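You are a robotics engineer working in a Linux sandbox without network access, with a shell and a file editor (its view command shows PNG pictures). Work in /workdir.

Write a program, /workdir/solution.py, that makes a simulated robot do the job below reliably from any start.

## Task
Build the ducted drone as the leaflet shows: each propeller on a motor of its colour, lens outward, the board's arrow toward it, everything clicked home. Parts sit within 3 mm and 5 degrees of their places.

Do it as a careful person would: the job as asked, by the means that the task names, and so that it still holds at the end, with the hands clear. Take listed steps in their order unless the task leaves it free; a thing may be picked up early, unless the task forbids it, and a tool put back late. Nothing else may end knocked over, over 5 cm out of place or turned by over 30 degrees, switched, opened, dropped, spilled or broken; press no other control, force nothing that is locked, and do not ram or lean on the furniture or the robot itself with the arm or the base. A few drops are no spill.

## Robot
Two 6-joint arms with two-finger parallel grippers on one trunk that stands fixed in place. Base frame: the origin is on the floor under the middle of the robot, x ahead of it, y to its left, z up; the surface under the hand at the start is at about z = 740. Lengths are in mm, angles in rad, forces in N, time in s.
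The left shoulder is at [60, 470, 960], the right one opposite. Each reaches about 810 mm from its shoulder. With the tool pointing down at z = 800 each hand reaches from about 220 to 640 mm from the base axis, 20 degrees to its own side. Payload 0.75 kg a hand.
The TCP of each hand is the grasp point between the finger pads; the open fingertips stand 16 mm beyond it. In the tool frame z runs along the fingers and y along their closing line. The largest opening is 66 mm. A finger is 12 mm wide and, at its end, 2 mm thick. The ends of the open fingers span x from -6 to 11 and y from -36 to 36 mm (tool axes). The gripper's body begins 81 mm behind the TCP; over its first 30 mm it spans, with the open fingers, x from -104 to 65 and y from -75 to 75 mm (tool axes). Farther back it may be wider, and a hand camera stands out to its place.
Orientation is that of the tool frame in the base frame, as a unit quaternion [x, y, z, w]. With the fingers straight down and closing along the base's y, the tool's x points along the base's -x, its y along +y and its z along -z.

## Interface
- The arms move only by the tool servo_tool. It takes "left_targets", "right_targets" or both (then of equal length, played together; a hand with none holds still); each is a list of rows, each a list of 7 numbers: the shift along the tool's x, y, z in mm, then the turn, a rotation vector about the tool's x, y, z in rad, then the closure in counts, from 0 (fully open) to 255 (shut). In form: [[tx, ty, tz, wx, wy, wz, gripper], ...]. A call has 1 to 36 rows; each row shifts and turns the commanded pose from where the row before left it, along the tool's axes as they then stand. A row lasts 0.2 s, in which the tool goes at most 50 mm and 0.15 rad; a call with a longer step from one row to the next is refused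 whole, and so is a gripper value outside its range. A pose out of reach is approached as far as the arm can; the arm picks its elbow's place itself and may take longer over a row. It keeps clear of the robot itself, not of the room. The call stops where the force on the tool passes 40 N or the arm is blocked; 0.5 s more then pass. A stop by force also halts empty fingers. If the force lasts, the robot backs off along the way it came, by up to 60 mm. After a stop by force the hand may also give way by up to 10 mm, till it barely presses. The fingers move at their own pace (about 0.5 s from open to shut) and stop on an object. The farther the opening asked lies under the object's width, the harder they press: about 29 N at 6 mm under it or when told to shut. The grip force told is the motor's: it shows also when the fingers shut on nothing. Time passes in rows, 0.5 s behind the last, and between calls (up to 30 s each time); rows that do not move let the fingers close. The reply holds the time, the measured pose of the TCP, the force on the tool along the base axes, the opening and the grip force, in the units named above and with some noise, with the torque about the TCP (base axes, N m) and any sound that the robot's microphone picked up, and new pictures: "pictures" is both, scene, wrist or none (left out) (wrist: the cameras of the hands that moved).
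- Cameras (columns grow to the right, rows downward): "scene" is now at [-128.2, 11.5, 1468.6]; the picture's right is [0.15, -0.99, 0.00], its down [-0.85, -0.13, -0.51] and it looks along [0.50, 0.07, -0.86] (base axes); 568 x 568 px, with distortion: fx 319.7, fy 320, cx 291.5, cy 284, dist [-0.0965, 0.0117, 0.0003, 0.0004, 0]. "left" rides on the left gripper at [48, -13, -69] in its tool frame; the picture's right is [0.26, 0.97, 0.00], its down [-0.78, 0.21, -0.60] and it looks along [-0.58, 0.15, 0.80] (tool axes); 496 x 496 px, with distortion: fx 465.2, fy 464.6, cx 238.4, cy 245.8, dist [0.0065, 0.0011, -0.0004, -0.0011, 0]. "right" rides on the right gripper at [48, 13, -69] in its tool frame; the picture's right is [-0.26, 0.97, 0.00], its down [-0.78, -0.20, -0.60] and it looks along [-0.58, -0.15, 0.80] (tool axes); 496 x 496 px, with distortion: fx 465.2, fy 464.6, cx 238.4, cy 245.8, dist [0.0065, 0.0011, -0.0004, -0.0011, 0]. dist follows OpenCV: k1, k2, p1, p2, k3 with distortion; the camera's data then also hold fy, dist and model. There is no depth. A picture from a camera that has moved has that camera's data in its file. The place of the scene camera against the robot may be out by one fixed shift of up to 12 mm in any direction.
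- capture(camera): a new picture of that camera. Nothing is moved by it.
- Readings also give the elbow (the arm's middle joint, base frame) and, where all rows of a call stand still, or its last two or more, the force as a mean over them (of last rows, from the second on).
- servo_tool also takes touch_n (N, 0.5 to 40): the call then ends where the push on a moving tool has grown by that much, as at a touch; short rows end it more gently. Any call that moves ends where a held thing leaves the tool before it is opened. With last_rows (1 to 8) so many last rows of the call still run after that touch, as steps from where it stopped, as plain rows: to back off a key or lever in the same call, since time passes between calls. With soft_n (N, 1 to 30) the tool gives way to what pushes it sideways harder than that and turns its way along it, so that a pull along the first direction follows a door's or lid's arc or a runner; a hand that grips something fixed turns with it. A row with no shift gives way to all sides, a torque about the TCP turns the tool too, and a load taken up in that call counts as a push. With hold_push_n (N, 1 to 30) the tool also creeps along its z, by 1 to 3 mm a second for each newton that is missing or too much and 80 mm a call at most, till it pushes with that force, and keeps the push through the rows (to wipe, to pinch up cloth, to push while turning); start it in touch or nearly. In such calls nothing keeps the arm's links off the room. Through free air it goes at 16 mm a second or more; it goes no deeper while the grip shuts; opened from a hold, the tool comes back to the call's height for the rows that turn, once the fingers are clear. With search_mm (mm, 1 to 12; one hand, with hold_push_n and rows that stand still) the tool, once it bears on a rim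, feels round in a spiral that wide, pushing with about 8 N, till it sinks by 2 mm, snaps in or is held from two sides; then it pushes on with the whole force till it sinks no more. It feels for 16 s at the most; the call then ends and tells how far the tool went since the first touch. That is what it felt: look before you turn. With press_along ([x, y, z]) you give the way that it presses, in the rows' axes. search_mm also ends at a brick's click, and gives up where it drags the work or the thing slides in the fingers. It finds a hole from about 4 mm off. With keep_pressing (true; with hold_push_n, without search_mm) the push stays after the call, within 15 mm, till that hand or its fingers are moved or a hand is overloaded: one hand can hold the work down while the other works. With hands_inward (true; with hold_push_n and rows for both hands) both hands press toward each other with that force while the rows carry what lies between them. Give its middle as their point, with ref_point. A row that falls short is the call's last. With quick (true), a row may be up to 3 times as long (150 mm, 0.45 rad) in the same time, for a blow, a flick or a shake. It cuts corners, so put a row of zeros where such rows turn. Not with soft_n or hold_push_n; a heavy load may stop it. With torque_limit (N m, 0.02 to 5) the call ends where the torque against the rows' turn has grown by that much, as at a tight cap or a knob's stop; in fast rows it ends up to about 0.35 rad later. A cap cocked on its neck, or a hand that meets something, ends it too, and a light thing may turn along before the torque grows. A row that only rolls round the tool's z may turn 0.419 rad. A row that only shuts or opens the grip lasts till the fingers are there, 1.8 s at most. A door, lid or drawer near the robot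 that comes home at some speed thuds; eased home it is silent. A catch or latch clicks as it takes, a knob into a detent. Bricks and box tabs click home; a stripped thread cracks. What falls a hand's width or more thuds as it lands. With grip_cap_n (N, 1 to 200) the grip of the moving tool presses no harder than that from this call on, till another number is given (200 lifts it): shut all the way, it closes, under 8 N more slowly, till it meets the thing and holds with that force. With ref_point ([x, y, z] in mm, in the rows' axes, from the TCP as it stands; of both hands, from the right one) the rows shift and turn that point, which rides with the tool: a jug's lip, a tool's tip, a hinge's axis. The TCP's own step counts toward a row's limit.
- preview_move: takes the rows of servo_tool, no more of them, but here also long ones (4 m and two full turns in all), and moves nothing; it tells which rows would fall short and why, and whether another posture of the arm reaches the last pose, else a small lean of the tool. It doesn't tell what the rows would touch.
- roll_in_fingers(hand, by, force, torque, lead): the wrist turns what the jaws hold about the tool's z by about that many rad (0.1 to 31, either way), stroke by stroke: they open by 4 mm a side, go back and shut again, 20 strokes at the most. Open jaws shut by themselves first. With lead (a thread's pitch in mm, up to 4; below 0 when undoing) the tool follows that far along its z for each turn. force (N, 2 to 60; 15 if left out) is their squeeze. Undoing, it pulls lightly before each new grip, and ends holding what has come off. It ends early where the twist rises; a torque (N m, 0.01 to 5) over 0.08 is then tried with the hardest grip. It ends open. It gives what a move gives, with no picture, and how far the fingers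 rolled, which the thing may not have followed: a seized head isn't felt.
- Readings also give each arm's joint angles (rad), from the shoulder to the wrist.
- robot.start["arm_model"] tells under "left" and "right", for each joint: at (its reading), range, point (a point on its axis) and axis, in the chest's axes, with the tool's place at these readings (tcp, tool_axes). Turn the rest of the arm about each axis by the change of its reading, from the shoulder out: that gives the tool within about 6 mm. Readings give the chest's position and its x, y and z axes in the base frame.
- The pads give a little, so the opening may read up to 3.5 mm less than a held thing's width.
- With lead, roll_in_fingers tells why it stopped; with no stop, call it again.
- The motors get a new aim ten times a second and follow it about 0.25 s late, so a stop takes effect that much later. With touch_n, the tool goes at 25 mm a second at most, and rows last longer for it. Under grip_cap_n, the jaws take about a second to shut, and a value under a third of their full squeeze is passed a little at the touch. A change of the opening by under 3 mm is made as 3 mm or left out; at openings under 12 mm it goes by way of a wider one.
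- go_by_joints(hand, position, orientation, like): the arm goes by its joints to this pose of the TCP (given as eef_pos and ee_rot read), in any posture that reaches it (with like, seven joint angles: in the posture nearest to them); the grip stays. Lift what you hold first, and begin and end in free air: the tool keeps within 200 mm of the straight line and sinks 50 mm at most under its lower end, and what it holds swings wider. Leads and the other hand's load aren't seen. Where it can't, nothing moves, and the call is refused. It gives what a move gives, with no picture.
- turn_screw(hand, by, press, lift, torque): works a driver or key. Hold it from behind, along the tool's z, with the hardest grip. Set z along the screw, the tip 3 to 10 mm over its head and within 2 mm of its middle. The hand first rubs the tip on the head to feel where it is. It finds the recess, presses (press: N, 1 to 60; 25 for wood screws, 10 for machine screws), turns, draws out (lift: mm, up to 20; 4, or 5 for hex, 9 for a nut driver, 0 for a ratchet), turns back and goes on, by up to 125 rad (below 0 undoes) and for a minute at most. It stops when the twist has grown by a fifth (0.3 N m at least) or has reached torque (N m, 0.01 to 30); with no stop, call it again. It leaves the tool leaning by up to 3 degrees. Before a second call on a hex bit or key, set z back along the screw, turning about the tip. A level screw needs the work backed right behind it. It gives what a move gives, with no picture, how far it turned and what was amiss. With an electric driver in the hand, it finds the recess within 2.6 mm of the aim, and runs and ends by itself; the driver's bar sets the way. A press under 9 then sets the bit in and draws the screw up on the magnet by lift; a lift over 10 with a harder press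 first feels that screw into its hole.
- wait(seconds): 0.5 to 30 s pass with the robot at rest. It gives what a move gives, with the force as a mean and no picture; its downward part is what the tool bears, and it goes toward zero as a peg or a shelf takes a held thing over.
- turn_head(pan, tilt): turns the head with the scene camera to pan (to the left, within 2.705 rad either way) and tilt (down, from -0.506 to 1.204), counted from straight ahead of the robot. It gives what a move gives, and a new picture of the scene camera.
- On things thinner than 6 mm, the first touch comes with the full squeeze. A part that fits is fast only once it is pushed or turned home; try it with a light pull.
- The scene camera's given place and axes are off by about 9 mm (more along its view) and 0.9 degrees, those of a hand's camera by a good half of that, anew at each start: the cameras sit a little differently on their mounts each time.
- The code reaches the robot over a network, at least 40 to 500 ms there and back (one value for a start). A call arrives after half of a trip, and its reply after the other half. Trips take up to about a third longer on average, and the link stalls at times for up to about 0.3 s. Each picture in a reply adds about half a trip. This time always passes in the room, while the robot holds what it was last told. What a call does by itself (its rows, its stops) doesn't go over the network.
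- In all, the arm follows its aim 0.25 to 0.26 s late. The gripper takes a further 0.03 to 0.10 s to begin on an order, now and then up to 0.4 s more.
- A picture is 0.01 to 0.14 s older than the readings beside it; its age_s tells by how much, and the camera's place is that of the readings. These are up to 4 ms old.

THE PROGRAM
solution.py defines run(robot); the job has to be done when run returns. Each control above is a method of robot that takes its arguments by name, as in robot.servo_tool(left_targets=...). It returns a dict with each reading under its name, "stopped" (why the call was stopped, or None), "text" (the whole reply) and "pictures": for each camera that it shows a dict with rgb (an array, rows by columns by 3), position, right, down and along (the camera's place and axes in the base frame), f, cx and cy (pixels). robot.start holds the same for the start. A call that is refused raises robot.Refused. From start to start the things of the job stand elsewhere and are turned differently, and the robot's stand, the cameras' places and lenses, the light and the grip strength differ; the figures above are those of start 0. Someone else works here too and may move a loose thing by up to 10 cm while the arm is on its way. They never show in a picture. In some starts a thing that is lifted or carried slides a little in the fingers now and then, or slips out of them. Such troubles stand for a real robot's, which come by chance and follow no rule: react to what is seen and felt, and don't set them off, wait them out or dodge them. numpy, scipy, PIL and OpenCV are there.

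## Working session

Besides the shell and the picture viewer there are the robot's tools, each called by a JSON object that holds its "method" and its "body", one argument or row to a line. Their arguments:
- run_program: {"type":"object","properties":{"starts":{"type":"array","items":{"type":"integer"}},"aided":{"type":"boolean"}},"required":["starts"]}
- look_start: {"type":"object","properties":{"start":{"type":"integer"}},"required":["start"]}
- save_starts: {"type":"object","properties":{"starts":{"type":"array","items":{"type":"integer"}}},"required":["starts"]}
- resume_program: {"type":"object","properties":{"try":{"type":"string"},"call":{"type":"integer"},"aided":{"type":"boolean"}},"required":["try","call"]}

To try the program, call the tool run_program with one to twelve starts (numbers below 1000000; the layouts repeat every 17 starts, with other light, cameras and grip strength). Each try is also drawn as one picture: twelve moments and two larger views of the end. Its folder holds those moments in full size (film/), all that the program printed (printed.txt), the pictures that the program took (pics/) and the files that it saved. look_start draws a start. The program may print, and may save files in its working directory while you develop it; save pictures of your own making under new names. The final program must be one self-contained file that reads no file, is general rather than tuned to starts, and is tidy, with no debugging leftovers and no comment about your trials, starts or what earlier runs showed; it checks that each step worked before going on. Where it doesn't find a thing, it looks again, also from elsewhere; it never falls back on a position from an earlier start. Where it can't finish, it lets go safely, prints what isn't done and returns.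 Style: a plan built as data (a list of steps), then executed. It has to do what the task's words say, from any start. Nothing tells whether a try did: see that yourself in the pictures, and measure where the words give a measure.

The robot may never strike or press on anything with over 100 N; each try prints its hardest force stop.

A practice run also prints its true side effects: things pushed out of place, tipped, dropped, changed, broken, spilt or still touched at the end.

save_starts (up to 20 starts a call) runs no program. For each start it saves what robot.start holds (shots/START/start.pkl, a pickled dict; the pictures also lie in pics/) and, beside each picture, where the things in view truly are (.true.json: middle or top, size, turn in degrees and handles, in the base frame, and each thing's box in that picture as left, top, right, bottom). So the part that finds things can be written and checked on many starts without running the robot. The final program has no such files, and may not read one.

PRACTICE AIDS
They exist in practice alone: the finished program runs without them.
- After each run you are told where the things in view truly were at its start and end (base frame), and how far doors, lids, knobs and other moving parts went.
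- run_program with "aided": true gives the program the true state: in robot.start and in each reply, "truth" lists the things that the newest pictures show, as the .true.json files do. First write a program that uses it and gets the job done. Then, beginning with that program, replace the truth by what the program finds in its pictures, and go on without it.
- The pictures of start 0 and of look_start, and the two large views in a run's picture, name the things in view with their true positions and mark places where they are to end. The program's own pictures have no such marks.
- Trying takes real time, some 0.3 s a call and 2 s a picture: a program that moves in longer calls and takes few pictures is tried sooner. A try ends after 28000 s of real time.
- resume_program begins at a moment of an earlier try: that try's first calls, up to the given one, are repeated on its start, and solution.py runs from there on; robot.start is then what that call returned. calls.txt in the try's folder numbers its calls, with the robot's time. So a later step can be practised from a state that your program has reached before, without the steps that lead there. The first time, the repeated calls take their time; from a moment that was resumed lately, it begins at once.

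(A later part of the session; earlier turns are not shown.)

```bash
cd /workdir && cat src/d_robot.py
```

```text
# ====================================================================== the robot
class Filter:
    """A Kalman filter over named groups of six small unknowns."""

    def __init__(self):
        self.slots, self.x, self.P = {}, np.zeros(0), np.zeros((0, 0))

    def __getitem__(self, key):
        return self.x[self.slots[key]]

    def reset(self, key, covariance):
        if key not in self.slots:
            self.slots[key] = slice(len(self.x), len(self.x) + 6)
            self.x, self.P = np.pad(self.x, (0, 6)), np.pad(self.P, (0, 6))
        self.loosen(key, covariance, keep=0.0)

    def loosen(self, key, covariance, keep=1.0):
        """Keep a share of what is known of a group, and add to its doubt."""
        slot = self.slots[key]
        self.x[slot] *= keep
        self.P[slot] *= keep
        self.P[:, slot] *= keep
        self.P[slot, slot] += covariance

    def rows(self, terms):
        """The slopes of some groups, laid out over all unknowns."""
        H = np.zeros((6, len(self.x)))
        for key, slopes in terms:
            H[:, self.slots[key]] += slopes
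        return H

    def update(self, H, noise, info, residual):
        """Take in a fit that was made under this filter's prior; residual() tells how far it lies from the estimate."""
        S = H @ self.P @ H.T + noise
        gain, left_over = self.P @ H.T @ np.linalg.inv(S), noise @ np.linalg.solve(S, residual())
        for _ in range(3):
            self.x += gain @ (residual() - left_over)
        across = H @ self.P
        self.P -= across.T @ np.linalg.solve(np.eye(6) + info @ S, info) @ across
        self.P = (self.P + self.P.T) / 2


class Thing:
    """A thing whose pose is estimated: in the base frame, in the hand that holds it, or on the base it is mounted to.

    last is where to begin looking for it, tried lists the grasps used on it, upset tells that it may have fallen
    over, and clicks is how many clicks had been heard before it was fitted.
    """

    def __init__(self, name, kind, beliefs):
        self.name, self.kind, self.beliefs = name, kind, beliefs
        self.mesh, self.cloud = kind.mesh, kind.mesh.cloud()
        self.holder = self.guess = self.base = self.clicks = None
        self.last, self.tried, self.upset = AHEAD, [], False

    def lose(self):
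        """Forget the pose, but keep where to begin looking."""
        self.last = np.r_[self.middle[:2], TABLE]
        self.holder = self.guess = None

    def put(self, T, doubt, holder=None):
        """Start anew from a pose in the base frame; doubt is given in the holder's axes."""
        self.holder, self.guess = holder, T if holder is None else inv(holder.tip) @ T
        self.beliefs.reset(self.name, doubt)

    @property
    def local(self):
        """The pose in the frame of the hand that holds it, else in the base frame."""
        return nudge(self.beliefs[self.name], apply(self.guess, self.kind.middle)) @ self.guess

    @property
    def pose(self):
        if self.base:
            return self.base.pose @ self.guess
        return self.local if self.holder is None else self.holder.tip @ self.local

    @property
    def middle(self):
        return apply(self.pose, self.kind.middle)

    def slopes(self, point):
        """How the thing turns round a point and shifts with each group of unknowns."""
        if self.holder is None:
            return [(self.name, lever(np.eye(3), self.middle, point))]
        return [(self.name, lever(self.holder.tip[:3, :3], self.middle, point))] + self.holder.slopes(point)


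class Head:
    """The scene camera."""

    def __init__(self, robot, beliefs):
        self.robot, self.beliefs, self.picture, self.angles = robot, beliefs, None, None

    def look(self, pan, tilt):
        if self.angles == (pan, tilt):
            reply = self.robot.capture(camera='scene')
        else:
            reply, self.angles = self.robot.turn_head(pan=pan, tilt=tilt), (pan, tilt)
            self.beliefs.reset('head', spread(0.8, 10))
        self.picture = Picture(reply['pictures']['scene'], self.picture and self.picture.white)

    @property
    def camera(self):
        return self.picture.pose @ nudge(self.beliefs['head'])

    def camera_slopes(self, point):
        return [('head', lever(self.camera[:3, :3], self.camera[:3, 3], point))]


HAND_BALLS = np.array([(x, side * y, z, radius) for side in (1, -1) for x, y, z, radius in
                       ((0, 30, -16, 32), (-4, 38, -60, 46), (32, 28, -106, 40), (-109, 42, -110, 10))])
BASE_FRONT, BASE_TOP = 162.0, 825.0


def base_room(tips):
    """How far a hand at these poses stays from the robot's own base."""
    centres = tips[..., :3, :3] @ HAND_BALLS[:, :3].T + tips[..., :3, 3:]
    ahead, over = centres[..., 0, :] - BASE_FRONT, centres[..., 2, :] - BASE_TOP
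    distance = np.where((ahead > 0) & (over > 0), np.hypot(ahead, over), np.maximum(ahead, over))
    return (distance - HAND_BALLS[:, 3]).min(-1)


class Arm:
    """One arm. Its joints are waist, shoulder, elbow, roll, wrist and twist; q holds their readings."""

    ELBOW, FOREARM, HAND, TIP = np.array([59.55, 0, 300]), 300.0, 199.7, flat(2.5, 0, 16)
    LOW, HIGH = np.array([-2.6, -1.0, 0.4, -2.8, 0.25, -2.9]), np.array([2.6, 1.19, 2.6, 2.8, 2.1, 2.9])
    STIFFNESS = np.array([150, 265, 227, 40, 100, 20]) * 1e3
    SLACK, SCATTER = np.array([1, 7, 4, 1, 3, 1]) / 1000, np.array([1.6, 4, 5, 2.5, 4.5, 3]) / 1000
    DRIFT = spread(0.35, 1.0)

    def __init__(self, robot, side, beliefs):
        self.robot, self.side, self.beliefs, start = robot, side, beliefs, robot.start
        self.shoulder = np.add(start['arm_model'][side]['point'][1], (0, 0, start['chest position'][2]))
        self.signs = np.array([-1, 1, 1, -1, 1, -1] if side == 'left' else [1] * 6)
        self.read(start)
        self.picture = Picture(start['pictures'][side])
        self.picture.fresh = False
        self.mount = inv(self.forward(self.q)[0] @ self.TIP) @ self.picture.pose
        self.aim, self.closure, self.grasp, self.clicks, self.pops = self.forward(self.q)[0], 0, None, 0, []
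        self.way, self.learned, self.astray = np.ones(6), {1: np.zeros(6), -1: np.zeros(6)}, False
        beliefs.reset(side + ' joints', np.diag(np.radians([1, 1, 1, 2, 2, 4]) ** 2))
        beliefs.reset(side + ' tool', spread(0.7, 2))
        beliefs.reset(side + ' drift', self.DRIFT)
        beliefs.reset(side + ' mount', spread(0.35, (3.5, 3.5, 8)))
        self.fingers = Thing(side + ' fingers', FINGERS, beliefs)
        self.fingers.put(self.tip, spread(0.05, 0.05), self)

    # ---- kinematics
    def forward(self, q):
        """The TCP's pose at these joint angles, and its turn and shift for each joint's turn."""
        waist = rz(q[0])
        upper = waist @ ry(q[1])
        fore = upper @ ry(q[2] - np.pi / 2)
        rolled = fore @ rx(q[3])
        hand = rolled @ ry(q[4])
        elbow = self.shoulder + upper @ self.ELBOW
        wrist = elbow + fore[:, 0] * self.FOREARM
        tcp = wrist + hand[:, 0] * self.HAND
        axes = np.array([UP, waist[:, 1], waist[:, 1], fore[:, 0], rolled[:, 1], hand[:, 0]])
        arms = tcp - np.array([self.shoulder, self.shoulder, elbow, wrist, wrist, wrist])
        return pose(hand @ rx(q[5]) @ ry(np.pi / 2), tcp), np.vstack([axes.T, np.cross(axes, arms).T])

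    def inverse(self, tcp):
        """Joint angles for one TCP pose or a stack of them; NaN where it is too far."""
        x, y, z = np.moveaxis(tcp[..., :3, 3] - self.HAND * tcp[..., :3, 2] - self.shoulder, -1, 0)
        out, upper, fore = np.hypot(x, y), length(self.ELBOW), self.FOREARM
        far, bend = np.hypot(out, z), np.arctan2(self.ELBOW[0], self.ELBOW[2])
        far = np.where((far < upper + fore - 0.5) & (far > 50), far, np.nan)
        waist = np.arctan2(y, x)
        shoulder = np.arctan2(out, z) - np.arccos((upper ** 2 + far ** 2 - fore ** 2) / (2 * upper * far)) - bend
        elbow = np.pi - np.arccos((upper ** 2 + fore ** 2 - far ** 2) / (2 * upper * fore)) + bend
        c, s, cp, sp = np.cos(waist), np.sin(waist), np.sin(shoulder + elbow), -np.cos(shoulder + elbow)
        axes = np.stack([c * cp, s * cp, -sp, -s, c, 0 * c, c * sp, s * sp, cp], -1).reshape(np.shape(c) + (3, 3))
        M = axes @ tcp[..., :3, :3]
        return np.stack([waist, shoulder, elbow, np.arctan2(M[..., 1, 2], -M[..., 2, 2]),
                         np.arccos(np.clip(M[..., 0, 2], -1, 1)), np.arctan2(M[..., 0, 1], -M[..., 0, 0])], -1)

    @property
    def extra(self):
        """From the TCP as read to the fingertips as they truly stand."""
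        return self.TIP @ nudge(self.beliefs[self.side + ' tool'] + self.beliefs[self.side + ' drift'])

    def tip_at(self, q):
        return self.forward(q + self.beliefs[self.side + ' joints'])[0] @ self.extra

    def solve(self, tip):
        """The readings at which the fingertips truly have this pose."""
        return self.inverse(tip @ inv(self.extra)) - self.beliefs[self.side + ' joints']

    def allows(self, q):
        return ((q > self.LOW) & (q < self.HIGH)).all(-1)

    def reading_for(self, tip):
        q = self.solve(tip)
        if not self.allows(q):
            raise Setback(f'the {self.side} arm cannot reach')
        return q

    def strain(self, tips):
        """How awkward poses are for the arm: 0 if easy, infinite if it can't take them."""
        q, room = self.solve(tips), base_room(raised(tips, -15))
        near = np.clip(1 - np.minimum(q - self.LOW, self.HIGH - q) / (0.3, 0.2, 0.3, 0.5, 0.25, 0.5), 0, 1)
        stretched = np.clip(0.85 - q[..., 2], 0, None) ** 2 * 200
        cost = 30 * (near ** 2).sum(-1) + stretched + np.abs(q[..., 5]) + np.clip(30 - room, 0, None) ** 2 / 12
        return np.where(self.allows(q) & (room > 8), cost, np.inf)

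    @property
    def tip(self):
        return self.tip_at(self.q)

    @property
    def camera(self):
        return self.tip @ self.mount @ nudge(self.beliefs[self.side + ' mount'])

    def slopes(self, point):
        """How the hand turns round a point and shifts with each group of unknowns."""
        tcp, jacobian = self.forward(self.q + self.beliefs[self.side + ' joints'])
        tip = tcp @ self.extra
        local = lever(tip[:3, :3], tip[:3, 3], point)
        return [(self.side + ' joints', lever(np.eye(3), tcp[:3, 3], point) @ jacobian),
                (self.side + ' tool', local), (self.side + ' drift', local)]

    def allow_flex(self):
        """Allow for the arm giving under a load where its readings do not show it."""
        self.beliefs.loosen(self.side + ' drift', spread(0.25, 1.0))

    def sees(self, point, margin):
        return self.picture.fresh and self.picture.shows(apply(inv(self.camera), point), margin)

    def swung(self, q, rise):
        """The readings at which the shoulder alone has raised the hand by so much."""
        return q + np.eye(6)[1] * rise / self.forward(q)[1][5, 1]

    def camera_slopes(self, point):
        camera = self.camera
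        return self.slopes(point) + [(self.side + ' mount', lever(camera[:3, :3], camera[:3, 3], point))]

    # ---- readings
    def read(self, reply):
        """Take in a reply; the TCP's position sharpens the rounded joint angles."""
        q = np.array(reply[self.side + '_joint angles'])[[0, 1, 3, 4, 5, 6]] * self.signs
        tcp, jacobian = self.forward(q)
        told = pose(Rotation.from_quat(reply[self.side + '_ee_rot']).as_matrix(), reply[self.side + '_eef_pos'])
        weights = np.repeat([1000, 12], 3)
        rows = np.vstack([weights[:, None] * jacobian, 2000 * np.eye(6)])
        errors = np.r_[weights * twist(told @ inv(tcp), tcp[:3, 3]), np.zeros(6)]
        self.q = q + np.linalg.lstsq(rows, errors, rcond=None)[0]
        self.gap = reply[self.side + '_grip_width']
        self.stopped = reply['stopped'] or next((key for key in reply if 'out of reach' in key), None)
        self.force = np.array(reply[self.side + '_ft_force'])

    def take(self, reply):
        """Take in the readings, sounds and picture that a move gave."""
        before = self.q
        self.read(reply)
        keep = np.exp(-length(self.q - before) / 0.7 - 0.003)
        self.beliefs.loosen(self.side + ' drift', (1 - keep ** 2) * self.DRIFT, keep)
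        heard = str(reply.get('heard'))
        self.clicks += heard.count('snap') + heard.count('click') - heard.count('pop')
        if 'pop' in heard:
            self.pops.append(self.tip[:3, 3])
        self.picture.fresh = self.side in reply.get('pictures', {})
        if self.picture.fresh:
            self.picture = Picture(reply['pictures'][self.side], self.picture.white)
            self.picture.fresh = True
        self.fingers.mesh = fingers_shape(self.gap)
        if self.stopped:
            self.aim, self.astray = self.forward(self.q)[0], True

    # ---- moves
    def lag(self, q, way):
        """How far each joint comes to rest from its aim after turning the given way (-1 to 1)."""
        load = np.sin(q[1] + 0.2) + 0.7 * np.sin(q[1] + q[2])
        rising = np.array([-3, 4, -1, -4, -8, -5]) / 1000 + self.learned[1]
        falling = np.array([3, 12 + 21 * load, 17, 4, 4, 5]) / 1000 + self.learned[-1]
        return falling + (rising - falling) * (1 + way) / 2

    def send(self, aims, still=0, look=False, **limits):
        """Lead the motors' aim through these joint angles, a row for each."""
        rows = []
        for q in aims:
            start, end = self.aim, self.forward(q)[0]
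            turn, shift = rotvec(start[:3, :3].T @ end[:3, :3]), end[:3, 3] - start[:3, 3]
            n = int(max(length(turn) / 0.148, length(shift) / 49)) + 1
            rows += [[*((start[:3, :3] @ rot(turn * i / n)).T @ shift / n), *(turn / n)] for i in range(n)]
            self.aim = end
        rows = [[*map(float, row), self.closure] for row in rows + [[0] * 6] * still]
        while rows:
            pictures = 'wrist' if look and len(rows) <= 36 else 'none'
            self.take(self.robot.servo_tool(**{self.side + '_targets': rows[:36]}, pictures=pictures, **limits))
            rows = [] if self.stopped else rows[36:]

    def follow(self, path, trust=0.4, **options):
        """Move through these joint readings, leading each joint by its lag, and learn the lag anew.

        A joint that is to stay has its aim drawn back a little, so that it does not slip on.
        """
        start, way = self.q, np.zeros(6)
        idle, aims = self.inverse(self.aim) - self.way * self.SLACK, []
        for i, q in enumerate(path):
            ahead = path[min(i + 1, len(path) - 1)] - (path[i - 2] if i > 1 else start)
            way = np.where(np.abs(ahead) > 0.001, np.sign(ahead), way)
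            aims.append(np.where(way == 0, idle + q - start, q - self.lag(q, way)))
        self.send(aims, **options)
        self.way = way
        self.astray |= trust > 0 and np.abs(self.q - path[-1]).max() > 0.035
        for sign in 1, -1:
            surprise = np.clip(self.q - path[-1], -0.012, 0.012) * (way == sign) * (not self.stopped)
            self.learned[sign] = np.clip(self.learned[sign] + trust * surprise, -0.015, 0.015)

    def route(self, start, goal, speed):
        """Joint readings from start to the pose goal, a row apart, with the fingertips on a straight line."""
        end, origin = self.reading_for(goal), self.tip_at(start)[:3, 3]
        rows = max(length(goal[:3, 3] - origin) / speed, np.abs(end - start).max() / 0.12)
        time = np.linspace(0, 1, int(1.25 * rows + 2.5) + 1)[1:]
        share = 0.5 * time + 0.25 * (1 - np.cos(np.pi * time))
        blended = start + share[:, None] * (end - start)
        tips = np.array([self.tip_at(q) for q in blended])
        tips[:, :3, 3] = origin + share[:, None] * (goal[:3, 3] - origin)
        lifts = np.arange(0, 90, 5)
        tips[:-1, 2, 3] += lifts[np.argmax([base_room(raised(tips[:-1], lift)) > 5 for lift in lifts], axis=0)]
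        straight = self.solve(tips)
        smooth = self.allows(straight[len(share) // 4:]).all() and np.abs(straight - blended).max() < 0.6
        return list(straight if smooth else blended)

    def move(self, *goals, speed=40.0, **options):
        """Go through these poses in free air."""
        path = [self.q]
        for goal in goals:
            path += self.route(path[-1], goal, speed)
        self.follow(path[1:], **options)
        if self.stopped:
            raise Setback(f'the {self.side} arm was stopped: {self.stopped}')

    def trim(self, goal, point, slack, tries=5):
        """Bring the hand nearer to goal() with those joints that promise most; slack is the spread allowed at point."""
        weights = np.diag(slack) ** -0.5
        for _ in range(tries):
            error = weights * twist(goal() @ inv(self.tip), point)
            if np.abs(error).max() < 1:
                return
            jacobian, options = weights[:, None] * self.slopes(point)[0][1], []
            for used in list(itertools.product((0, 1), repeat=6))[1:]:
                J = jacobian * used
                step = np.linalg.solve(J.T @ J + 300 * np.eye(6), J.T @ error)
                left_over = ((error - J @ step) ** 2).sum() + ((J * self.SCATTER) ** 2).sum() / 3
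                options.append((left_over + 99 * (np.abs(step).max() < 0.002), step))
            step = min(options, key=lambda option: option[0])[1]
            q0, w0 = self.q, self.way  # dev
            self.follow([self.q + step * 0.6, self.q + step], trust=0.5, still=1)
            note('   trim', error / weights * DEG, 'way', w0.astype(int), 'ask', np.round(1000 * step, 1), 'got', np.round(1000 * (self.q - q0), 1))  # dev

    def press(self, point, force, rows=4, **options):
        """Press straight down on a point by leading each joint as far as its softness asks."""
        lead = self.slopes(point)[0][1][5] * -force / self.STIFFNESS
        start = self.inverse(self.aim)
        end = np.where(np.abs(lead) > 0.003, self.q + lead - self.lag(self.q, np.sign(lead)), start)
        self.send([start + (end - start) * (i + 1) / rows for i in range(rows)], **options)

    def relax(self):
        """Stop pressing, without a move."""
        self.send([self.q - self.lag(self.q, 0)])
        self.way = np.zeros(6)

    def look(self):
        self.send([], still=1, look=True)

    def ask_gap(self, gap):
        """Set the opening that the fingers take during the next rows."""
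        self.closure = int(np.clip(round(255 * (1 - gap / 66)), 0, 255))

    def set_gap(self, gap, **options):
        self.ask_gap(gap)
        self.send([], still=3, **options)

    def jump(self, tip):
        """Go to a pose by the joints, which also makes the motors' aim known."""
        q = self.solve(tip)
        aim = self.forward(q - self.lag(q, 0))[0]
        reply = self.robot.go_by_joints(hand=self.side, position=aim[:3, 3].tolist(),
                                        orientation=Rotation.from_matrix(aim[:3, :3]).as_quat().tolist(),
                                        like=np.insert(q * self.signs, 2, 0).tolist())
        self.aim, self.astray, self.way = aim, False, np.zeros(6)
        self.take(reply)
```

```bash
cd /workdir && cat src/e_world.py
```

```text
# ====================================================================== seeing
CELL, GOOD_SHARE, TUMBLED = 2.5, 0.72, spread((9, 9, 7), (6, 6, 7))
GRID = np.stack(np.meshgrid(np.arange(150, 800, CELL), np.arange(-620, 620, CELL), indexing='ij'), -1)


def plan_view(eye, image, height):
    """A picture's map as seen from straight above at a height; NaN outside the picture."""
    points = apply(inv(eye.camera), np.dstack([GRID, np.full(GRID.shape[:2], height)]))
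    pixels = np.where(points[..., 2:] > 50, eye.picture.project(points), -9).astype(np.float32)
    return cv2.remap(image.astype(np.float32), pixels[..., 0], pixels[..., 1], cv2.INTER_LINEAR, borderValue=np.nan)


def blurred(image, mm):
    return ndimage.gaussian_filter(np.nan_to_num(image), mm / CELL, truncate=2.5)


def on_level(eye, pixel, height):
    """Where the line of sight through a pixel meets a height."""
    camera = eye.camera
    ray = camera[:3, :3] @ eye.picture.rays(pixel)
    return camera[:3, 3] + ray * (height - camera[2, 3]) / ray[2]


class World:
    """All that is known of the things and of where the hands and cameras truly are."""

    def __init__(self, robot):
        self.beliefs = beliefs = Filter()
        self.head = Head(robot, beliefs)
        self.left, self.right = Arm(robot, 'left', beliefs), Arm(robot, 'right', beliefs)
        self.arms, self.edge, self.clicks_due = (self.right, self.left), None, 0
        kinds = {'parts tray': PARTS_TRAY, 'duct tray': DUCT_TRAY, 'chassis': CHASSIS,
                 **{f'duct {n}': DUCT for n in (1, 2, 3, 4)},
                 'battery': BATTERY, 'flight board': BOARD, 'nose camera': CAMERA, 'canopy': CANOPY, 'antenna': ANTENNA,
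                 **{f'pink propeller {n}': PROPELLERS[PINK] for n in (1, 2)},
                 **{f'green propeller {n}': PROPELLERS[GREEN] for n in (1, 2)}}
        self.things = {name: Thing(name, kind, beliefs) for name, kind in kinds.items()}
        self.chassis, self.trays = self.things['chassis'], (self.things['parts tray'], self.things['duct tray'])

    def known(self, *but):
        """The things whose places are known; what is mounted counts as a part of the chassis."""
        return [thing for thing in self.things.values()
                if thing.guess is not None and thing.base is None and thing not in but]

    @property
    def clicks(self):
        return self.left.clicks + self.right.clicks

    def held(self, arm):
        return next((thing for thing in self.known() if thing.holder is arm), None)

    def empty_arms(self):
        return [arm for arm in self.arms if self.held(arm) is None]

    def mount(self, thing, seat):
        """Make a part one with the chassis."""
        thing.base, thing.guess, self.clicks_due = self.chassis, seat, self.clicks
        self.left.pops, self.right.pops = [], []
        self.chassis.mesh = join([self.chassis.mesh, thing.mesh.moved(seat)])
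        self.chassis.cloud = np.vstack([self.chassis.cloud, apply(seat, thing.cloud)])

    def loosened(self):
        """The mounted parts that were nearest to a hand when something was heard to pop out."""
        def distance(thing):
            return np.linalg.norm(apply(thing.pose, thing.cloud)[:, None] - pops, axis=2).min()

        pops = self.left.pops + self.right.pops
        mounted = [thing for thing in self.things.values() if thing.base and thing.kind is not BOARD]
        return sorted(mounted, key=distance)[:3] if pops else []

    def orient_tray(self):
        """The parts tray's rim looks the same from both ends; the parts on its stands tell which end is which."""
        tray = self.trays[0]
        served = np.array([thing.middle for thing in self.known() if thing.kind.stand])
        if tray.guess is not None and len(served) and apply(inv(tray.pose), served)[:, 0].mean() > 0:
            tray.guess = tray.guess @ flat(degrees=180)

    def floor(self, point):
        """The height of the table or tray under a point."""
        for tray in self.trays:
            if tray.guess is not None and (np.abs(apply(inv(tray.pose), point)) < tray.mesh.points.max(0))[:2].all():
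                return TABLE + 5
        return TABLE

    def scenery(self, eye, but):
        """All that is known, but for one thing, as a camera should see it."""
        view = inv(eye.camera)
        things = [thing for thing in self.known() + [self.left.fingers, self.right.fingers] if thing is not but]
        return Layer(eye.picture, [thing.mesh.moved(view @ thing.pose) for thing in things
                                   if in_view(apply(view, thing.middle), 1.3 * thing.kind.radius, eye.picture)])

    def compare(self, eye, thing, scenery, tries=1, enough=GOOD_SHARE):
        """Fit a thing to a picture near its expected pose: the fit, how odd it is, and a function to accept it."""
        view, middle, picture = inv(eye.camera), thing.middle, eye.picture
        about, expected = apply(view, middle), view @ thing.pose
        H = self.beliefs.rows(thing.slopes(middle)) - self.beliefs.rows(eye.camera_slopes(middle))
        H = np.kron(np.eye(2), view[:3, :3]) @ H
        grain = 0.07 + 0.4 * length(about) / picture.focal[0]
        slant = 1.5 * grain / min(thing.kind.radius, 60)
        noise = spread(np.degrees(slant), (grain, grain, 0.4 * slant * length(about)))
        doubt = H @ self.beliefs.P @ H.T + noise
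        fits = []
        for start in first_guesses(thing.mesh, scenery, expected, doubt, about)[:tries]:
            fits.append(fit(thing.mesh, scenery, expected, doubt, about, start))
            if fits[-1].share > enough:
                break
        result = max(fits, key=lambda one: one.merit)

        def residual():
            return twist(result.pose @ inv(thing.pose) @ eye.camera, about)

        oddness = residual() @ np.linalg.solve(doubt, residual())
        DEBUG.update(thing=thing, result=result, odd=oddness, res=residual())  # dev
        return result, oddness, lambda: self.beliefs.update(H, noise, result.info, residual)

    def track(self, eye, thing, leeways=((3, 3), (9, 12))):
        """Refine a thing's pose from the newest picture, allowing for more and more of a move.

        True if it is seen, False if it is missing, None if too little of it would show.
        """
        beliefs, scenery = self.beliefs, self.scenery(eye, thing)
        showing = np.count_nonzero(Outline(thing.mesh.moved(inv(eye.camera) @ thing.pose), scenery, 3.5).sign)
        if showing < 10:
            return None
        before, options = beliefs.P.copy(), []
        for i, leeway in enumerate(((0, 0),) + tuple(leeways)):
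            self.allow_move(thing, *leeway)
            if i and eye is not self.head and thing.holder is not eye:
                eye.allow_flex()
            result, oddness, accept = self.compare(eye, thing, scenery, tries=4)
            report(eye, 'track')  # dev
            needed = 0.4 if i == 0 and (thing.holder or result.hits > 150) else 0.5 + 0.05 * i
            if result.share > needed and result.hits >= 10 and oddness < 30:
                options.append((result.share - 0.07 * i * i, beliefs.P.copy(), accept))
                if result.share > GOOD_SHARE:
                    break
        beliefs.P = before
        if options:
            _, beliefs.P, accept = max(options, key=lambda option: option[0])
            accept()
        return bool(options) or (None if showing < 25 else False)

    def calibrate(self, arm):
        """Find where a hand's camera truly sits, from how it sees the open fingers."""
        result, _, accept = self.compare(arm, arm.fingers, self.scenery(arm, arm.fingers), tries=25, enough=0.97)
        report(arm, 'calibrate')  # dev
        if result.share > 0.6:
            accept()

    def allow_move(self, thing, degrees, mm):
        """Allow for a thing having slid on its support, or between the fingers that hold it."""
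        if thing.holder:
            doubt = spread(degrees * np.array([0.4, 1, 0.4]), mm * np.array([0.5, 0.1, 0.5]))
        else:
            tilt = thing.kind.tilt * min(mm / 3, 1)
            doubt = spread((tilt, tilt, degrees), (mm, mm, tilt))
        self.beliefs.loosen(thing.name, doubt)

    def spots(self, eye, thing, near):
        """Places where a thing's colour shows and nothing known explains it, the likeliest first."""
        kind, picture, height, scenery = thing.kind, eye.picture, TABLE + 15, self.scenery(eye, thing)

        def covered(materials, margin):
            return ndimage.binary_dilation(plan_view(eye, scenery.mask(materials), height) > 0, iterations=margin)

        if kind.colour in HUES:
            alike = [c for c in HUES if abs((HUES[c][0] - HUES[kind.colour][0] + 180) % 360 - 180) < 30]
            image = plan_view(eye, picture.likeness(kind.colour), height) * ~covered(alike, 3)
        else:
            shade = plan_view(eye, picture.likeness(PLAIN), height)
            light = shade > np.nanpercentile(np.r_[shade[40:200].ravel(), 0], 75) - 0.3
            shade -= blurred(shade * light, 90) / (blurred(1.0 * light, 90) + 1e-3)
            if kind.colour == WHITE:
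                tray = covered([SLATE], 1) & np.isfinite(shade)
                grey = np.median(np.r_[shade[tray & ~covered([BLACK], 2)], -0.6])
                on_tray = ndimage.binary_erosion(tray, iterations=3) * (1 - shade / grey - 0.35) / 0.35
                on_table = ~covered([SLATE, BLACK], 5) * (shade > -0.45) * (np.abs(shade) - 0.03) / 0.1
                image = np.clip(on_tray + on_table, 0, 1) * (plan_view(eye, picture.vivid, height) < 0.25)
            else:
                image = np.clip((-shade - 0.25) / 0.3, 0, 1) * ~covered([SLATE], 5)
        response = blurred(image, 0.6 * kind.blob) - blurred(image, 1.3 * kind.blob)
        peaks = (response == ndimage.maximum_filter(response, int(1.5 * kind.blob / CELL) | 1)) & (response > 0.012)
        promise = np.sqrt(response[peaks]) / (1 + (np.linalg.norm(GRID[peaks] - near[:2], axis=1) / 260) ** 4)
        return [np.r_[GRID[peaks][i], height] for i in np.argsort(-promise)[:6] if promise[i] > 0.1 * promise.max()]

    def guesses(self, eye, thing, scenery, spot, rests, lift):
        """The likeliest poses of a thing at a spot of the picture, out of all turns and the given ways of lying."""
        kind, picture, view = thing.kind, eye.picture, inv(eye.camera)
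        pixel, scale = picture.project(apply(view, spot)), picture.focal[0] / length(apply(view, spot))
        floor = TABLE if thing in self.trays else self.floor(spot)
        floor += max(lift, 0.7 * kind.stand * (floor > TABLE))
        reach = 0.7 * kind.blob + (18 if kind.colour == WHITE else 4)
        step, trials = np.clip(np.degrees(10 / (scale * kind.radius)), 6, 15), []
        for rest in rests:
            period = kind.period if rest[2, 2] > 0.99 else 360
            for yaw in np.linspace(0, period, max(round(period / step), 1), endpoint=False):
                T = pose(rz(np.radians(yaw)) @ rest)
                anchor = apply(T, kind.anchor)
                height = floor + anchor[2] - apply(T, kind.mesh.points)[:, 2].min()
                T[:3, 3] = on_level(eye, pixel, height) - anchor
                shift, score = Outline(thing.mesh.moved(view @ T), scenery, 3).best_shift(scale * reach)
                T[:3, 3] = on_level(eye, pixel + shift, height) - anchor
                trials.append((score, T))
        twins = [other.middle for other in self.known(thing) if other.kind.colour == kind.colour]
        return [T for score, T in sorted(trials, key=lambda trial: -trial[0])[:5]
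                if score > 0.15 and all(length(apply(T, kind.middle) - twin) > 12 for twin in twins)]

    def choose(self, eye, thing, scenery, guesses, doubt):
        """Of several poses, the one that fits best after a little shifting and turning: its fit and the pose."""
        kind, options = thing.kind, []
        for T in guesses:
            thing.put(T, doubt)
            result = self.compare(eye, thing, scenery)[0]
            found = eye.camera @ result.pose
            pixel = eye.picture.project(apply(result.pose, kind.middle))
            T = flat(degrees=np.degrees(rotvec(found[:3, :3] @ T[:3, :3].T)[2])) @ T
            T[:3, 3] += on_level(eye, pixel, thing.middle[2]) - apply(T, kind.middle)
            options.append((result, found if doubt is TUMBLED else T))
            report(eye, '  option')  # dev
        return max(options, key=lambda option: option[0].merit)

    def search(self, eye, thing, spots):
        """Look for a thing at these spots of the newest picture. True if it is found.

        A part that may have been upset is also looked for on its other faces, and tipped on top of something.
        """
        thing.guess = thing.holder = None
        kind, scenery, options = thing.kind, self.scenery(eye, thing), []
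        ways, doubt = [(kind.rests[:1], 0)], kind.doubt
        if thing.upset and thing is not self.chassis and eye is not self.head:
            tipped = [tip @ rest for rest in kind.rests for tip in TIPPED]
            ways, doubt = ways + [(kind.rests[1:], 0), (kind.rests, 20), (tipped, 6)], TUMBLED
        trials = list(itertools.product(ways, spots))
        while trials:
            way, spot = trials.pop(0)
            guesses = self.guesses(eye, thing, scenery, spot, *way)
            if guesses:
                result, T = self.choose(eye, thing, scenery, guesses, doubt)
                middle, (weak, strong) = apply(result.pose, kind.middle), np.linalg.eigvalsh(result.info[3:5, 3:5])
                if (result.share > 0.65 and result.hits > 0.5 * kind.radius * eye.picture.focal[0] / length(middle)
                        and eye.picture.shows(middle, 15) and weak > 0.05 * strong):
                    options.append((result.merit, T))
                    trials = [(ways[0], apply(T, kind.middle))] * (way is not ways[0]) + trials * (result.share < 0.85)
        if options:
            thing.put(max(options, key=lambda option: option[0])[1], doubt)
            self.tell_turn(eye, thing)
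            result, _, accept = self.compare(eye, thing, scenery)
            report(eye, 'found')  # dev
            if result.share > 0.6:
                self.beliefs.loosen(thing.name, spread((0, 0, 20), (50, 50, 0)))
                accept()
                return True
        thing.guess = None
        return False

    def tell_turn(self, eye, thing):
        """Turn a thing that looks much the same from several sides if it fits the picture better so. True if so."""
        if not thing.kind.mistaken:
            return thing.kind is BATTERY and self.tell_side(eye, thing)
        scenery, merits, guess = self.scenery(eye, thing), [], thing.guess
        turned = [guess @ flat(degrees=degrees) for degrees in (0,) + thing.kind.mistaken]
        before = self.beliefs.P.copy()
        self.allow_move(thing, 1, 0.5)
        for thing.guess in turned:
            result = self.compare(eye, thing, scenery)[0]
            painted = Layer(eye.picture, [thing.mesh.moved(result.pose)]).mask([thing.kind.colour]) > 0
            coloured = eye.picture.likeness(thing.kind.colour)[painted].sum()
            merits.append(result.merit + 40 * coloured / max(painted.sum(), 20))
        best = np.argmax(merits - 2 * np.sign(np.arange(len(merits))))
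        thing.guess = turned[best]
        if not best:
            self.beliefs.P = before
        note('   turn', thing.name, np.round(merits))  # dev
        return best > 0

    def tell_side(self, eye, battery):
        """Turn the battery over if the face taken for its top has no print, or the other face has. True if so."""
        picture = eye.picture
        for is_top, T in (True, battery.pose), (False, battery.pose @ BATTERY.over):
            face = inv(eye.camera) @ T
            points = apply(face, LABEL)
            pixels = picture.project(points)
            depth = self.scenery(eye, battery).behind(pixels.reshape(-1, 2))[1].reshape(LABEL.shape[:2])
            shown = (depth > points[..., 2]) & ((pixels > 3) & (pixels < picture.size - 4)).all(-1)
            shown = ndimage.binary_erosion(shown, iterations=3, border_value=1)
            if shown.mean() > 0.4 and (points @ face[:3, 2] / np.linalg.norm(points, axis=2)).mean() < -0.25:
                vivid = sample(picture.vivid, pixels)
                detail = np.abs(vivid - ndimage.gaussian_filter(vivid, 2.5))
                grain = np.median(detail[shown]) / np.percentile(vivid[shown], 90)
                note('   print', is_top, '%.3f' % grain, '%.2f' % shown.mean())  # dev
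                if (grain > 0.04) != is_top:
                    battery.put(battery.pose @ BATTERY.over, spread(2, 2), battery.holder)
                    return True
        return False

    def measure_edge(self):
        """Find the table's near edge in the scene picture, as x = edge[0] * y + edge[1]."""
        shade = plan_view(self.head, self.head.picture.likeness(PLAIN), TABLE)
        light = ndimage.binary_opening(shade > np.nanpercentile(shade[40:200, 100:-100], 75) - 0.45, np.ones((3, 9)))
        y, x = GRID[0, 120:-120:8, 1], GRID[light.argmax(0), 0, 0][120:-120:8] - CELL / 2
        slope = np.median((x[12:] - x[:-12]) / (y[12:] - y[:-12]))
        self.edge = slope, np.median(x - slope * y)


def in_view(point, radius, picture):
    """Whether a ball, given in the camera's frame, reaches into the picture."""
    return bool((np.abs(point[:2]) - 1.4 * radius < point[2] * picture.size / picture.focal * 0.55).all())
```

```bash
cd /workdir && cat src/f_choosing.py
```

```text
# ====================================================================== choosing grasps and places
Transfer = namedtuple('Transfer', 'cost arm grasp target')
NO_TRANSFER = Transfer(np.inf, None, None, None)


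def room(tip, grasp, gap, points):
    """Roughly how far the nearest of these points is from the hand, leaving out what lies between the pads."""
    x, y, z = apply(inv(tip), points).T
    y, back = np.abs(y), -z
    finger = np.max([x - 5 - 0.2 * back, 0.94 * (-x - 5 - 0.36 * back),
                     0.91 * (y - gap / 2 - 1.7 - 0.45 * back), 2 * z + 2], axis=0)
    finger = np.where(y < grasp.width / 2 + 2, np.maximum(finger, 58 - back), finger)
    camera = np.max([x - 64, -x - 34, y - 75, 66 - back], axis=0)
    body = np.max([x - 64, -x - 107, y - 75, 97 - back], axis=0)
    return min(finger.min(initial=99), min(camera.min(initial=99), body.min(initial=99)) / 2.5)


@functools.lru_cache
def hand_cloud(gap):
    """Points all over a hand, in its own frame."""
    camera, body = box(20, 22, -100, -68, PLAIN).at(44), box(85, 75, -160, -97, PLAIN).at(-22)
    return join([fingers_shape(gap), camera, body]).cloud()


def leaves_room(hold, grasps):
    """Whether the other hand could take a part by one of these grasps while it is held so."""
    hand = apply(hold.tip, hand_cloud(hold.width))
    return any(room(grasp.tip, grasp, grasp.gap, hand) > 2.5 for grasp in grasps)


def crowding(tip, grasp, gap, points):
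    """The cost of a hand being close to the table or to these points."""
    corners = [(64, 0, -66), (64, 75, -97), (64, -75, -97), (-107, 75, -97), (-107, -75, -97)]
    table = apply(tip, corners)[:, 2].min() - TABLE
    free = min(room(tip, grasp, gap, points[np.abs(points - tip[:3, 3]).max(1) < 170]), table / 3)
    return np.inf if free < -4 else 3 * max(4 - free, 0) ** 2 + 300 * (free < -0.5)


def stooping(tips):
    """The cost of the body or the wrist of a hand at these poses being as low as the things on the table."""
    corners = [(x, y, z, 1) for x in (-107, 64) for y in (-75, 75) for z in (-97, -130)] + [(0, 0, -290, 1)]
    heights = tips[..., 2, :] @ np.transpose(corners) - TABLE
    free = np.minimum(heights[..., :-1].min(-1), heights[..., -1] - 70)
    return np.where(free < 70, np.inf, np.clip(100 - free, 0, None) / 3)


def tips_of(grasps):
    return np.array([grasp.tip for grasp in grasps])


def effort(arm, poses, grasps):
    """The cost of each grasp of a part at each of these poses, for the arm alone.

    A thin wall that curves toward the hand's camera is seen edge on, which tells little of where the part is.
    """
    tips = np.array(poses)[:, None] @ tips_of(grasps)
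    edge_on = [grasp.width < 5 and grasp.aside * arm.mount[1, 3] > 200 for grasp in grasps]
    costs = arm.strain(tips) + 0.3 * arm.strain(raised(tips, 60)) + 30 * np.array(edge_on)
    return np.where(tips[..., 2, 2] > -0.7, np.inf, costs)


def grasp_costs(grasps):
    return np.array([grasp.cost for grasp in grasps])


def release_gap(grasp):
    return min(grasp.width + 11, 66)


class Chooser:
    """Chooses grasps, hands and places from what the world knows."""

    def __init__(self, world):
        self.world = world

    def obstacles(self, *but):
        """Points all over the things on the table."""
        return np.vstack([apply(thing.pose, thing.cloud) for thing in self.world.known(*but) if thing.holder is None])

    def transfer(self, thing, grasps, targets, extra=0.0, without=None):
        """The best empty hand, grasp and target for taking a thing from where it is to one of these poses."""
        points, best, arms = self.obstacles(thing, without), NO_TRANSFER, self.world.empty_arms()
        if not (len(arms) and len(grasps) and len(targets)):
            return best
        here = np.vstack([points, apply(thing.pose, thing.cloud)]) if thing.kind is CHASSIS else points
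        costs = np.array([effort(arm, [thing.pose], grasps) + effort(arm, targets, grasps) for arm in arms])
        costs += grasp_costs(grasps) + np.reshape(extra, (-1, 1)) + [8 * thing.tried.count(grasp) for grasp in grasps]
        at_pick = {}
        for a, t, g in np.transpose(np.unravel_index(np.argsort(costs, axis=None)[:3000], costs.shape)):
            cost, grasp = costs[a, t, g], grasps[g]
            if cost >= best.cost:
                break
            if g not in at_pick:
                at_pick[g] = crowding(thing.pose @ grasp.tip, grasp, grasp.gap, here)
            if cost + at_pick[g] < best.cost:
                cost += at_pick[g] + crowding(targets[t] @ grasp.tip, grasp, release_gap(grasp), points)
                if cost < best.cost:
                    best = Transfer(cost, arms[a], grasp, targets[t])
        return best

    def placing(self, thing, targets, extra=0.0):
        """The best of these poses for the hand that holds a thing to take it to."""
        arm, points = thing.holder, self.obstacles(thing)
        grasp = Grasp(inv(thing.local), arm.grasp.width, release_gap(arm.grasp), 0)
        costs, best = effort(arm, targets, [grasp])[:, 0] + extra, NO_TRANSFER
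        for i in np.argsort(costs)[:60]:
            if costs[i] < best.cost:
                cost = costs[i] + crowding(targets[i] @ grasp.tip, grasp, grasp.gap, points)
                best = min(best, Transfer(cost, arm, grasp, targets[i]), key=lambda transfer: transfer.cost)
        return best

    def meeting(self, thing, giver, taker, seats):
        """Where in the air one hand should hold out a part, and by which grasp the other takes it on to a seat."""
        held, grasps = inv(thing.local), thing.kind.grasps
        hand = apply(held, hand_cloud(giver.gap))
        clash = np.array([room(grasp.tip, grasp, grasp.gap, hand) for grasp in grasps])
        clash = np.where(clash < 1.5, np.inf, np.clip(12 - clash, 0, None) * 2) + grasp_costs(grasps)
        clash += effort(taker, seats, grasps).min(0)
        grasps, clash = [grasps[i] for i in np.argsort(clash)[:60]], np.sort(clash)[:60]
        poses = np.array([pose(rz(np.radians(toward)) @ ry(np.radians(tilt)) @ rz(np.radians(roll)), place)
                          for place in itertools.product((260, 330), (-70, 0, 70), (TABLE + 130, TABLE + 190))
                          for toward in range(0, 360, 20) for tilt in (30, 45, 60, 75, 90) for roll in ROUND])

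        def reaching(arm, tips):
            strain = arm.strain(tips) + arm.strain(tips @ flat(z=-65))
            return strain + stooping(tips) + 8 * np.abs(tips[..., 2, 2] + 0.75)

        giving = reaching(giver, poses @ held) + (poses[:, 2, 3] - TABLE) / 10
        poses, giving = poses[np.argsort(giving)[:4000]], np.sort(giving)[:4000]
        costs = giving[:, None] + reaching(taker, poses[:, None] @ tips_of(grasps)) + clash
        p, g = np.unravel_index(np.argmin(costs), costs.shape)
        return Transfer(costs[p, g], taker, grasps[g], poses[p]) if np.isfinite(costs[p, g]) else NO_TRANSFER

    def clear_height(self, load, start, goal):
        """How high the fingertips must be for a load to pass over everything between two poses."""
        points, a, b = self.obstacles(load), start[:2, 3], goal[:2, 3]
        share = np.clip((points[:, :2] - a) @ (b - a) / (length(b - a) ** 2 + 1e-6), 0, 1)
        near = np.linalg.norm(points[:, :2] - a - share[:, None] * (b - a), axis=1) < 2 * load.kind.radius + 30
        hang = max(tip[2, 3] - apply(tip @ load.local, load.cloud)[:, 2].min() for tip in (start, goal))
        return points[near, 2].max(initial=TABLE + 33) + 22 + max(hang, 0)

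    def free_map(self, things):
        """For each cell of the plan view, the distance to the nearest of these things or to the table's edge."""
        taken = GRID[..., 0] < self.world.edge[0] * GRID[..., 1] + self.world.edge[1] - 12
        for thing in things:
            points = thing.cloud[thing.cloud[:, 2] > 6] if thing in self.world.trays else thing.cloud
            taken[cells(apply(thing.pose, points))] = True
        return ndimage.distance_transform_edt(~taken) * CELL

    def rest_places(self, thing, avoid=()):
        """Poses in which a thing could be put down clear of everything, and the cost of each."""
        world, kind = self.world, thing.kind
        free = self.free_map(world.known(thing))
        for point in avoid:
            free = np.minimum(free, np.linalg.norm(GRID - point[:2], axis=2) - 45)
        far = max(apply(tray.pose, tray.cloud)[:, 0].max() for tray in world.trays)
        spots, free = GRID[::8, ::8].reshape(-1, 2), free[::8, ::8].ravel() - kind.radius
        costs = np.linalg.norm(spots - thing.middle[:2], axis=1) / 30 + np.clip(30 - free, 0, None)
        reaches = np.array([np.linalg.norm(spots - arm.shoulder[:2], axis=1) for arm in world.arms])
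        costs += np.abs(reaches - 440).min(0) / 10
        costs[(free < 6) | (spots[:, 0] > far) | (spots[:, 0] < world.edge[1] + kind.radius + 25)] = np.inf
        up = -thing.local[2, :3] if thing.holder else thing.pose[2, :3]
        rolls = kind is ANTENNA and abs(up[2]) < 0.7
        ups = np.array([sign * rest[2] for rest in kind.rests for sign in (1, -1)])
        level = pose(righting(up * (1, 1, 0) if rolls else ups[np.argmax(ups @ up)]))
        level[:3, 3] = -apply(level, kind.middle) * (1, 1, 0) - apply(level, kind.mesh.points)[:, 2].min() * UP
        chosen = [i for i in np.argsort(costs)[:60] if costs[i] < np.inf]
        poses = [flat(*spots[i], world.floor(np.r_[spots[i], TABLE]), yaw) @ level
                 for i in chosen for yaw in range(0, 360, 30)]
        return poses, np.repeat(costs[chosen], 12)

    def taking(self, thing, seats, without=None):
        """The best way to take a part: toward its seats if it stands upright, else just up into the air."""
        kind = thing.kind
        if thing.pose[2, 2] > 0.7:
            return self.transfer(thing, kind.grasps, seats, without=without)
        holds = [hold for hold in kind.holds if (thing.pose @ hold.tip)[2, 2] < -0.7 and leaves_room(hold, kind.grasps)]
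        return self.transfer(thing, holds, [raised(thing.pose, 60)], without=without)

    def clearing(self, thing, avoid):
        """The best way to put a thing down away from these points."""
        return self.transfer(thing, thing.kind.holds, *self.rest_places(thing, avoid))

    def detour(self, thing, seats):
        """The best way to put a thing down where a hand can take it on to one of its seats."""
        poses, costs = self.rest_places(thing)
        grasps = thing.kind.grasps
        if not poses or thing.pose[2, 2] < 0.7:
            return self.transfer(thing, thing.kind.holds, poses, costs + 40)
        onward = [(effort(arm, poses, grasps) + effort(arm, seats, grasps).min(0) + grasp_costs(grasps)).min(1)
                  for arm in self.world.arms]
        return self.transfer(thing, thing.kind.holds, poses, costs + np.min(onward, axis=0))

    def preparation(self, thing, seats):
        """What to move first, and how, so that a part is easier to take: the part itself or a neighbour."""
        options = [(thing, self.detour(thing, seats))]
        for other in self.world.known(thing, self.world.chassis, *self.world.trays):
            if length(other.middle - thing.middle) < other.kind.radius + thing.kind.radius + 70:
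                cost = self.taking(thing, seats, without=other).cost
                if cost < 60:
                    away = self.clearing(other, [thing.middle])
                    options.append((other, away._replace(cost=away.cost + cost)))
        return min(options, key=lambda option: option[1].cost)

    def awkwardness(self, poses):
        """How hard the drone would be to build with the chassis at each of these poses."""
        right, left = self.world.arms

        def stretch(arm, point):
            out = np.linalg.norm((poses @ np.r_[point, 0, 1])[:, :2] - arm.shoulder[:2], axis=1)
            return np.clip(out - 560, 0, None) / 20 + np.clip(out - 640, 0, None) ** 2 / 100

        cost = sum(stretch(right, motor) + 0.7 * stretch(left, motor) for motor in MOTORS)
        cost += 2 * stretch(left, (TAIL, 0))
        for kind, x, z in (BOARD, 0, DECK), (CAMERA, NOSE, DECK), (CANOPY, 0, DECK), (BATTERY, 0, POCKET):
            costs = effort(right, poses @ flat(x, z=z), kind.grasps) + grasp_costs(kind.grasps)
            cost += np.minimum(costs.min(1), 80)
        return cost

    def workplace(self):
        """Where to slide the chassis: the transfer, how much easier it makes the work, and what lies in the way."""
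        world, chassis = self.world, self.world.chassis
        (x, y), yaw = chassis.middle[:2], heading(chassis.pose[:3, 0])
        turns = yaw + np.arange(-45, 46, 15)
        goals = np.array(list(itertools.product(range(280, 480, 10), range(-150, 150, 10), turns)))
        loose = [thing for thing in world.known(chassis, *world.trays) if length(thing.middle - chassis.middle) < 400]
        steps = np.linspace(0, 1, 15)[:, None, None] * (goals - (x, y, yaw)) + (x, y, yaw)
        centres = np.array([complex(*centre) for centre in (*MOTORS, (35, 0), (-35, 0))])
        turned = np.exp(1j * np.radians(steps[..., 2:])) * centres
        discs = np.stack([steps[..., :1] + turned.real, steps[..., 1:2] + turned.imag], -1)

        def clearance(things):
            free = self.free_map(things)[cells(discs)].min(2) - 43
            return np.minimum(free[-1], (free + np.maximum(8 - free[0], 0) * np.linspace(1, 0, 15)[:, None]).min(0))

        free, blocked = clearance(world.trays), [(thing, clearance([thing]) < 5) for thing in loose]
        usable = np.nonzero(free > 5)[0]
        poses = np.array([flat(a, b, TABLE, turn) for a, b, turn in goals[usable]] + [chassis.pose])
        costs = self.awkwardness(poses)
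        extra = np.clip(18 - free, 0, None) * 0.6 + np.abs(goals[:, 2] - yaw) / 15 + sum(15 * hit for _, hit in blocked)
        extra = extra[usable]
        best = np.argsort(costs[:-1] + extra)[:40]
        if not len(best):
            return NO_TRANSFER, 0.0, [], []
        transfer = self.transfer(chassis, CHASSIS.grasps, poses[best], 2 * (costs[best] + extra[best]))
        if transfer.arm is None:
            return transfer, 0.0, [], []
        i = best[np.argmin(np.abs(poses[best] - transfer.target).sum((1, 2)))]
        swept = discs[:, usable[i]].reshape(-1, 2)
        note('workplace', describe(transfer.target), transfer.arm.side, 'cost %.0f from %.0f free %.0f' % (costs[i], costs[-1], free[usable[i]]))  # dev
        return transfer, costs[-1] - costs[i], [thing for thing, hit in blocked if hit[usable[i]]], swept

    def viewpoint(self, arm, point, distance):
        """A pose in which the hand's camera has a point in the middle of its picture, or None."""
        offset = arm.mount[:3, 3] + distance * arm.mount[:3, 2]
        leans, tips = [], []
        for yaw, lean in itertools.product(range(0, 360, 15), (-12, 0, 12, 24)):
            tip = pointing_down(point, yaw, lean) @ flat(*-offset)
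            leans.append(abs(lean + 6) / 3)
            tips.append(raised(tip, max(TABLE + 85 - tip[2, 3], 0)))
        costs = arm.strain(np.array(tips)) + leans + 3 * np.abs(arm.solve(np.array(tips))[:, 5])
        return tips[np.nanargmin(costs)] if np.isfinite(costs).any() else None


def cells(points):
    """The indices in the plan view of these points."""
    index = np.clip(np.round((points[..., :2] - GRID[0, 0]) / CELL).astype(int), 0, np.array(GRID.shape[:2]) - 1)
    return index[..., 0], index[..., 1]
```

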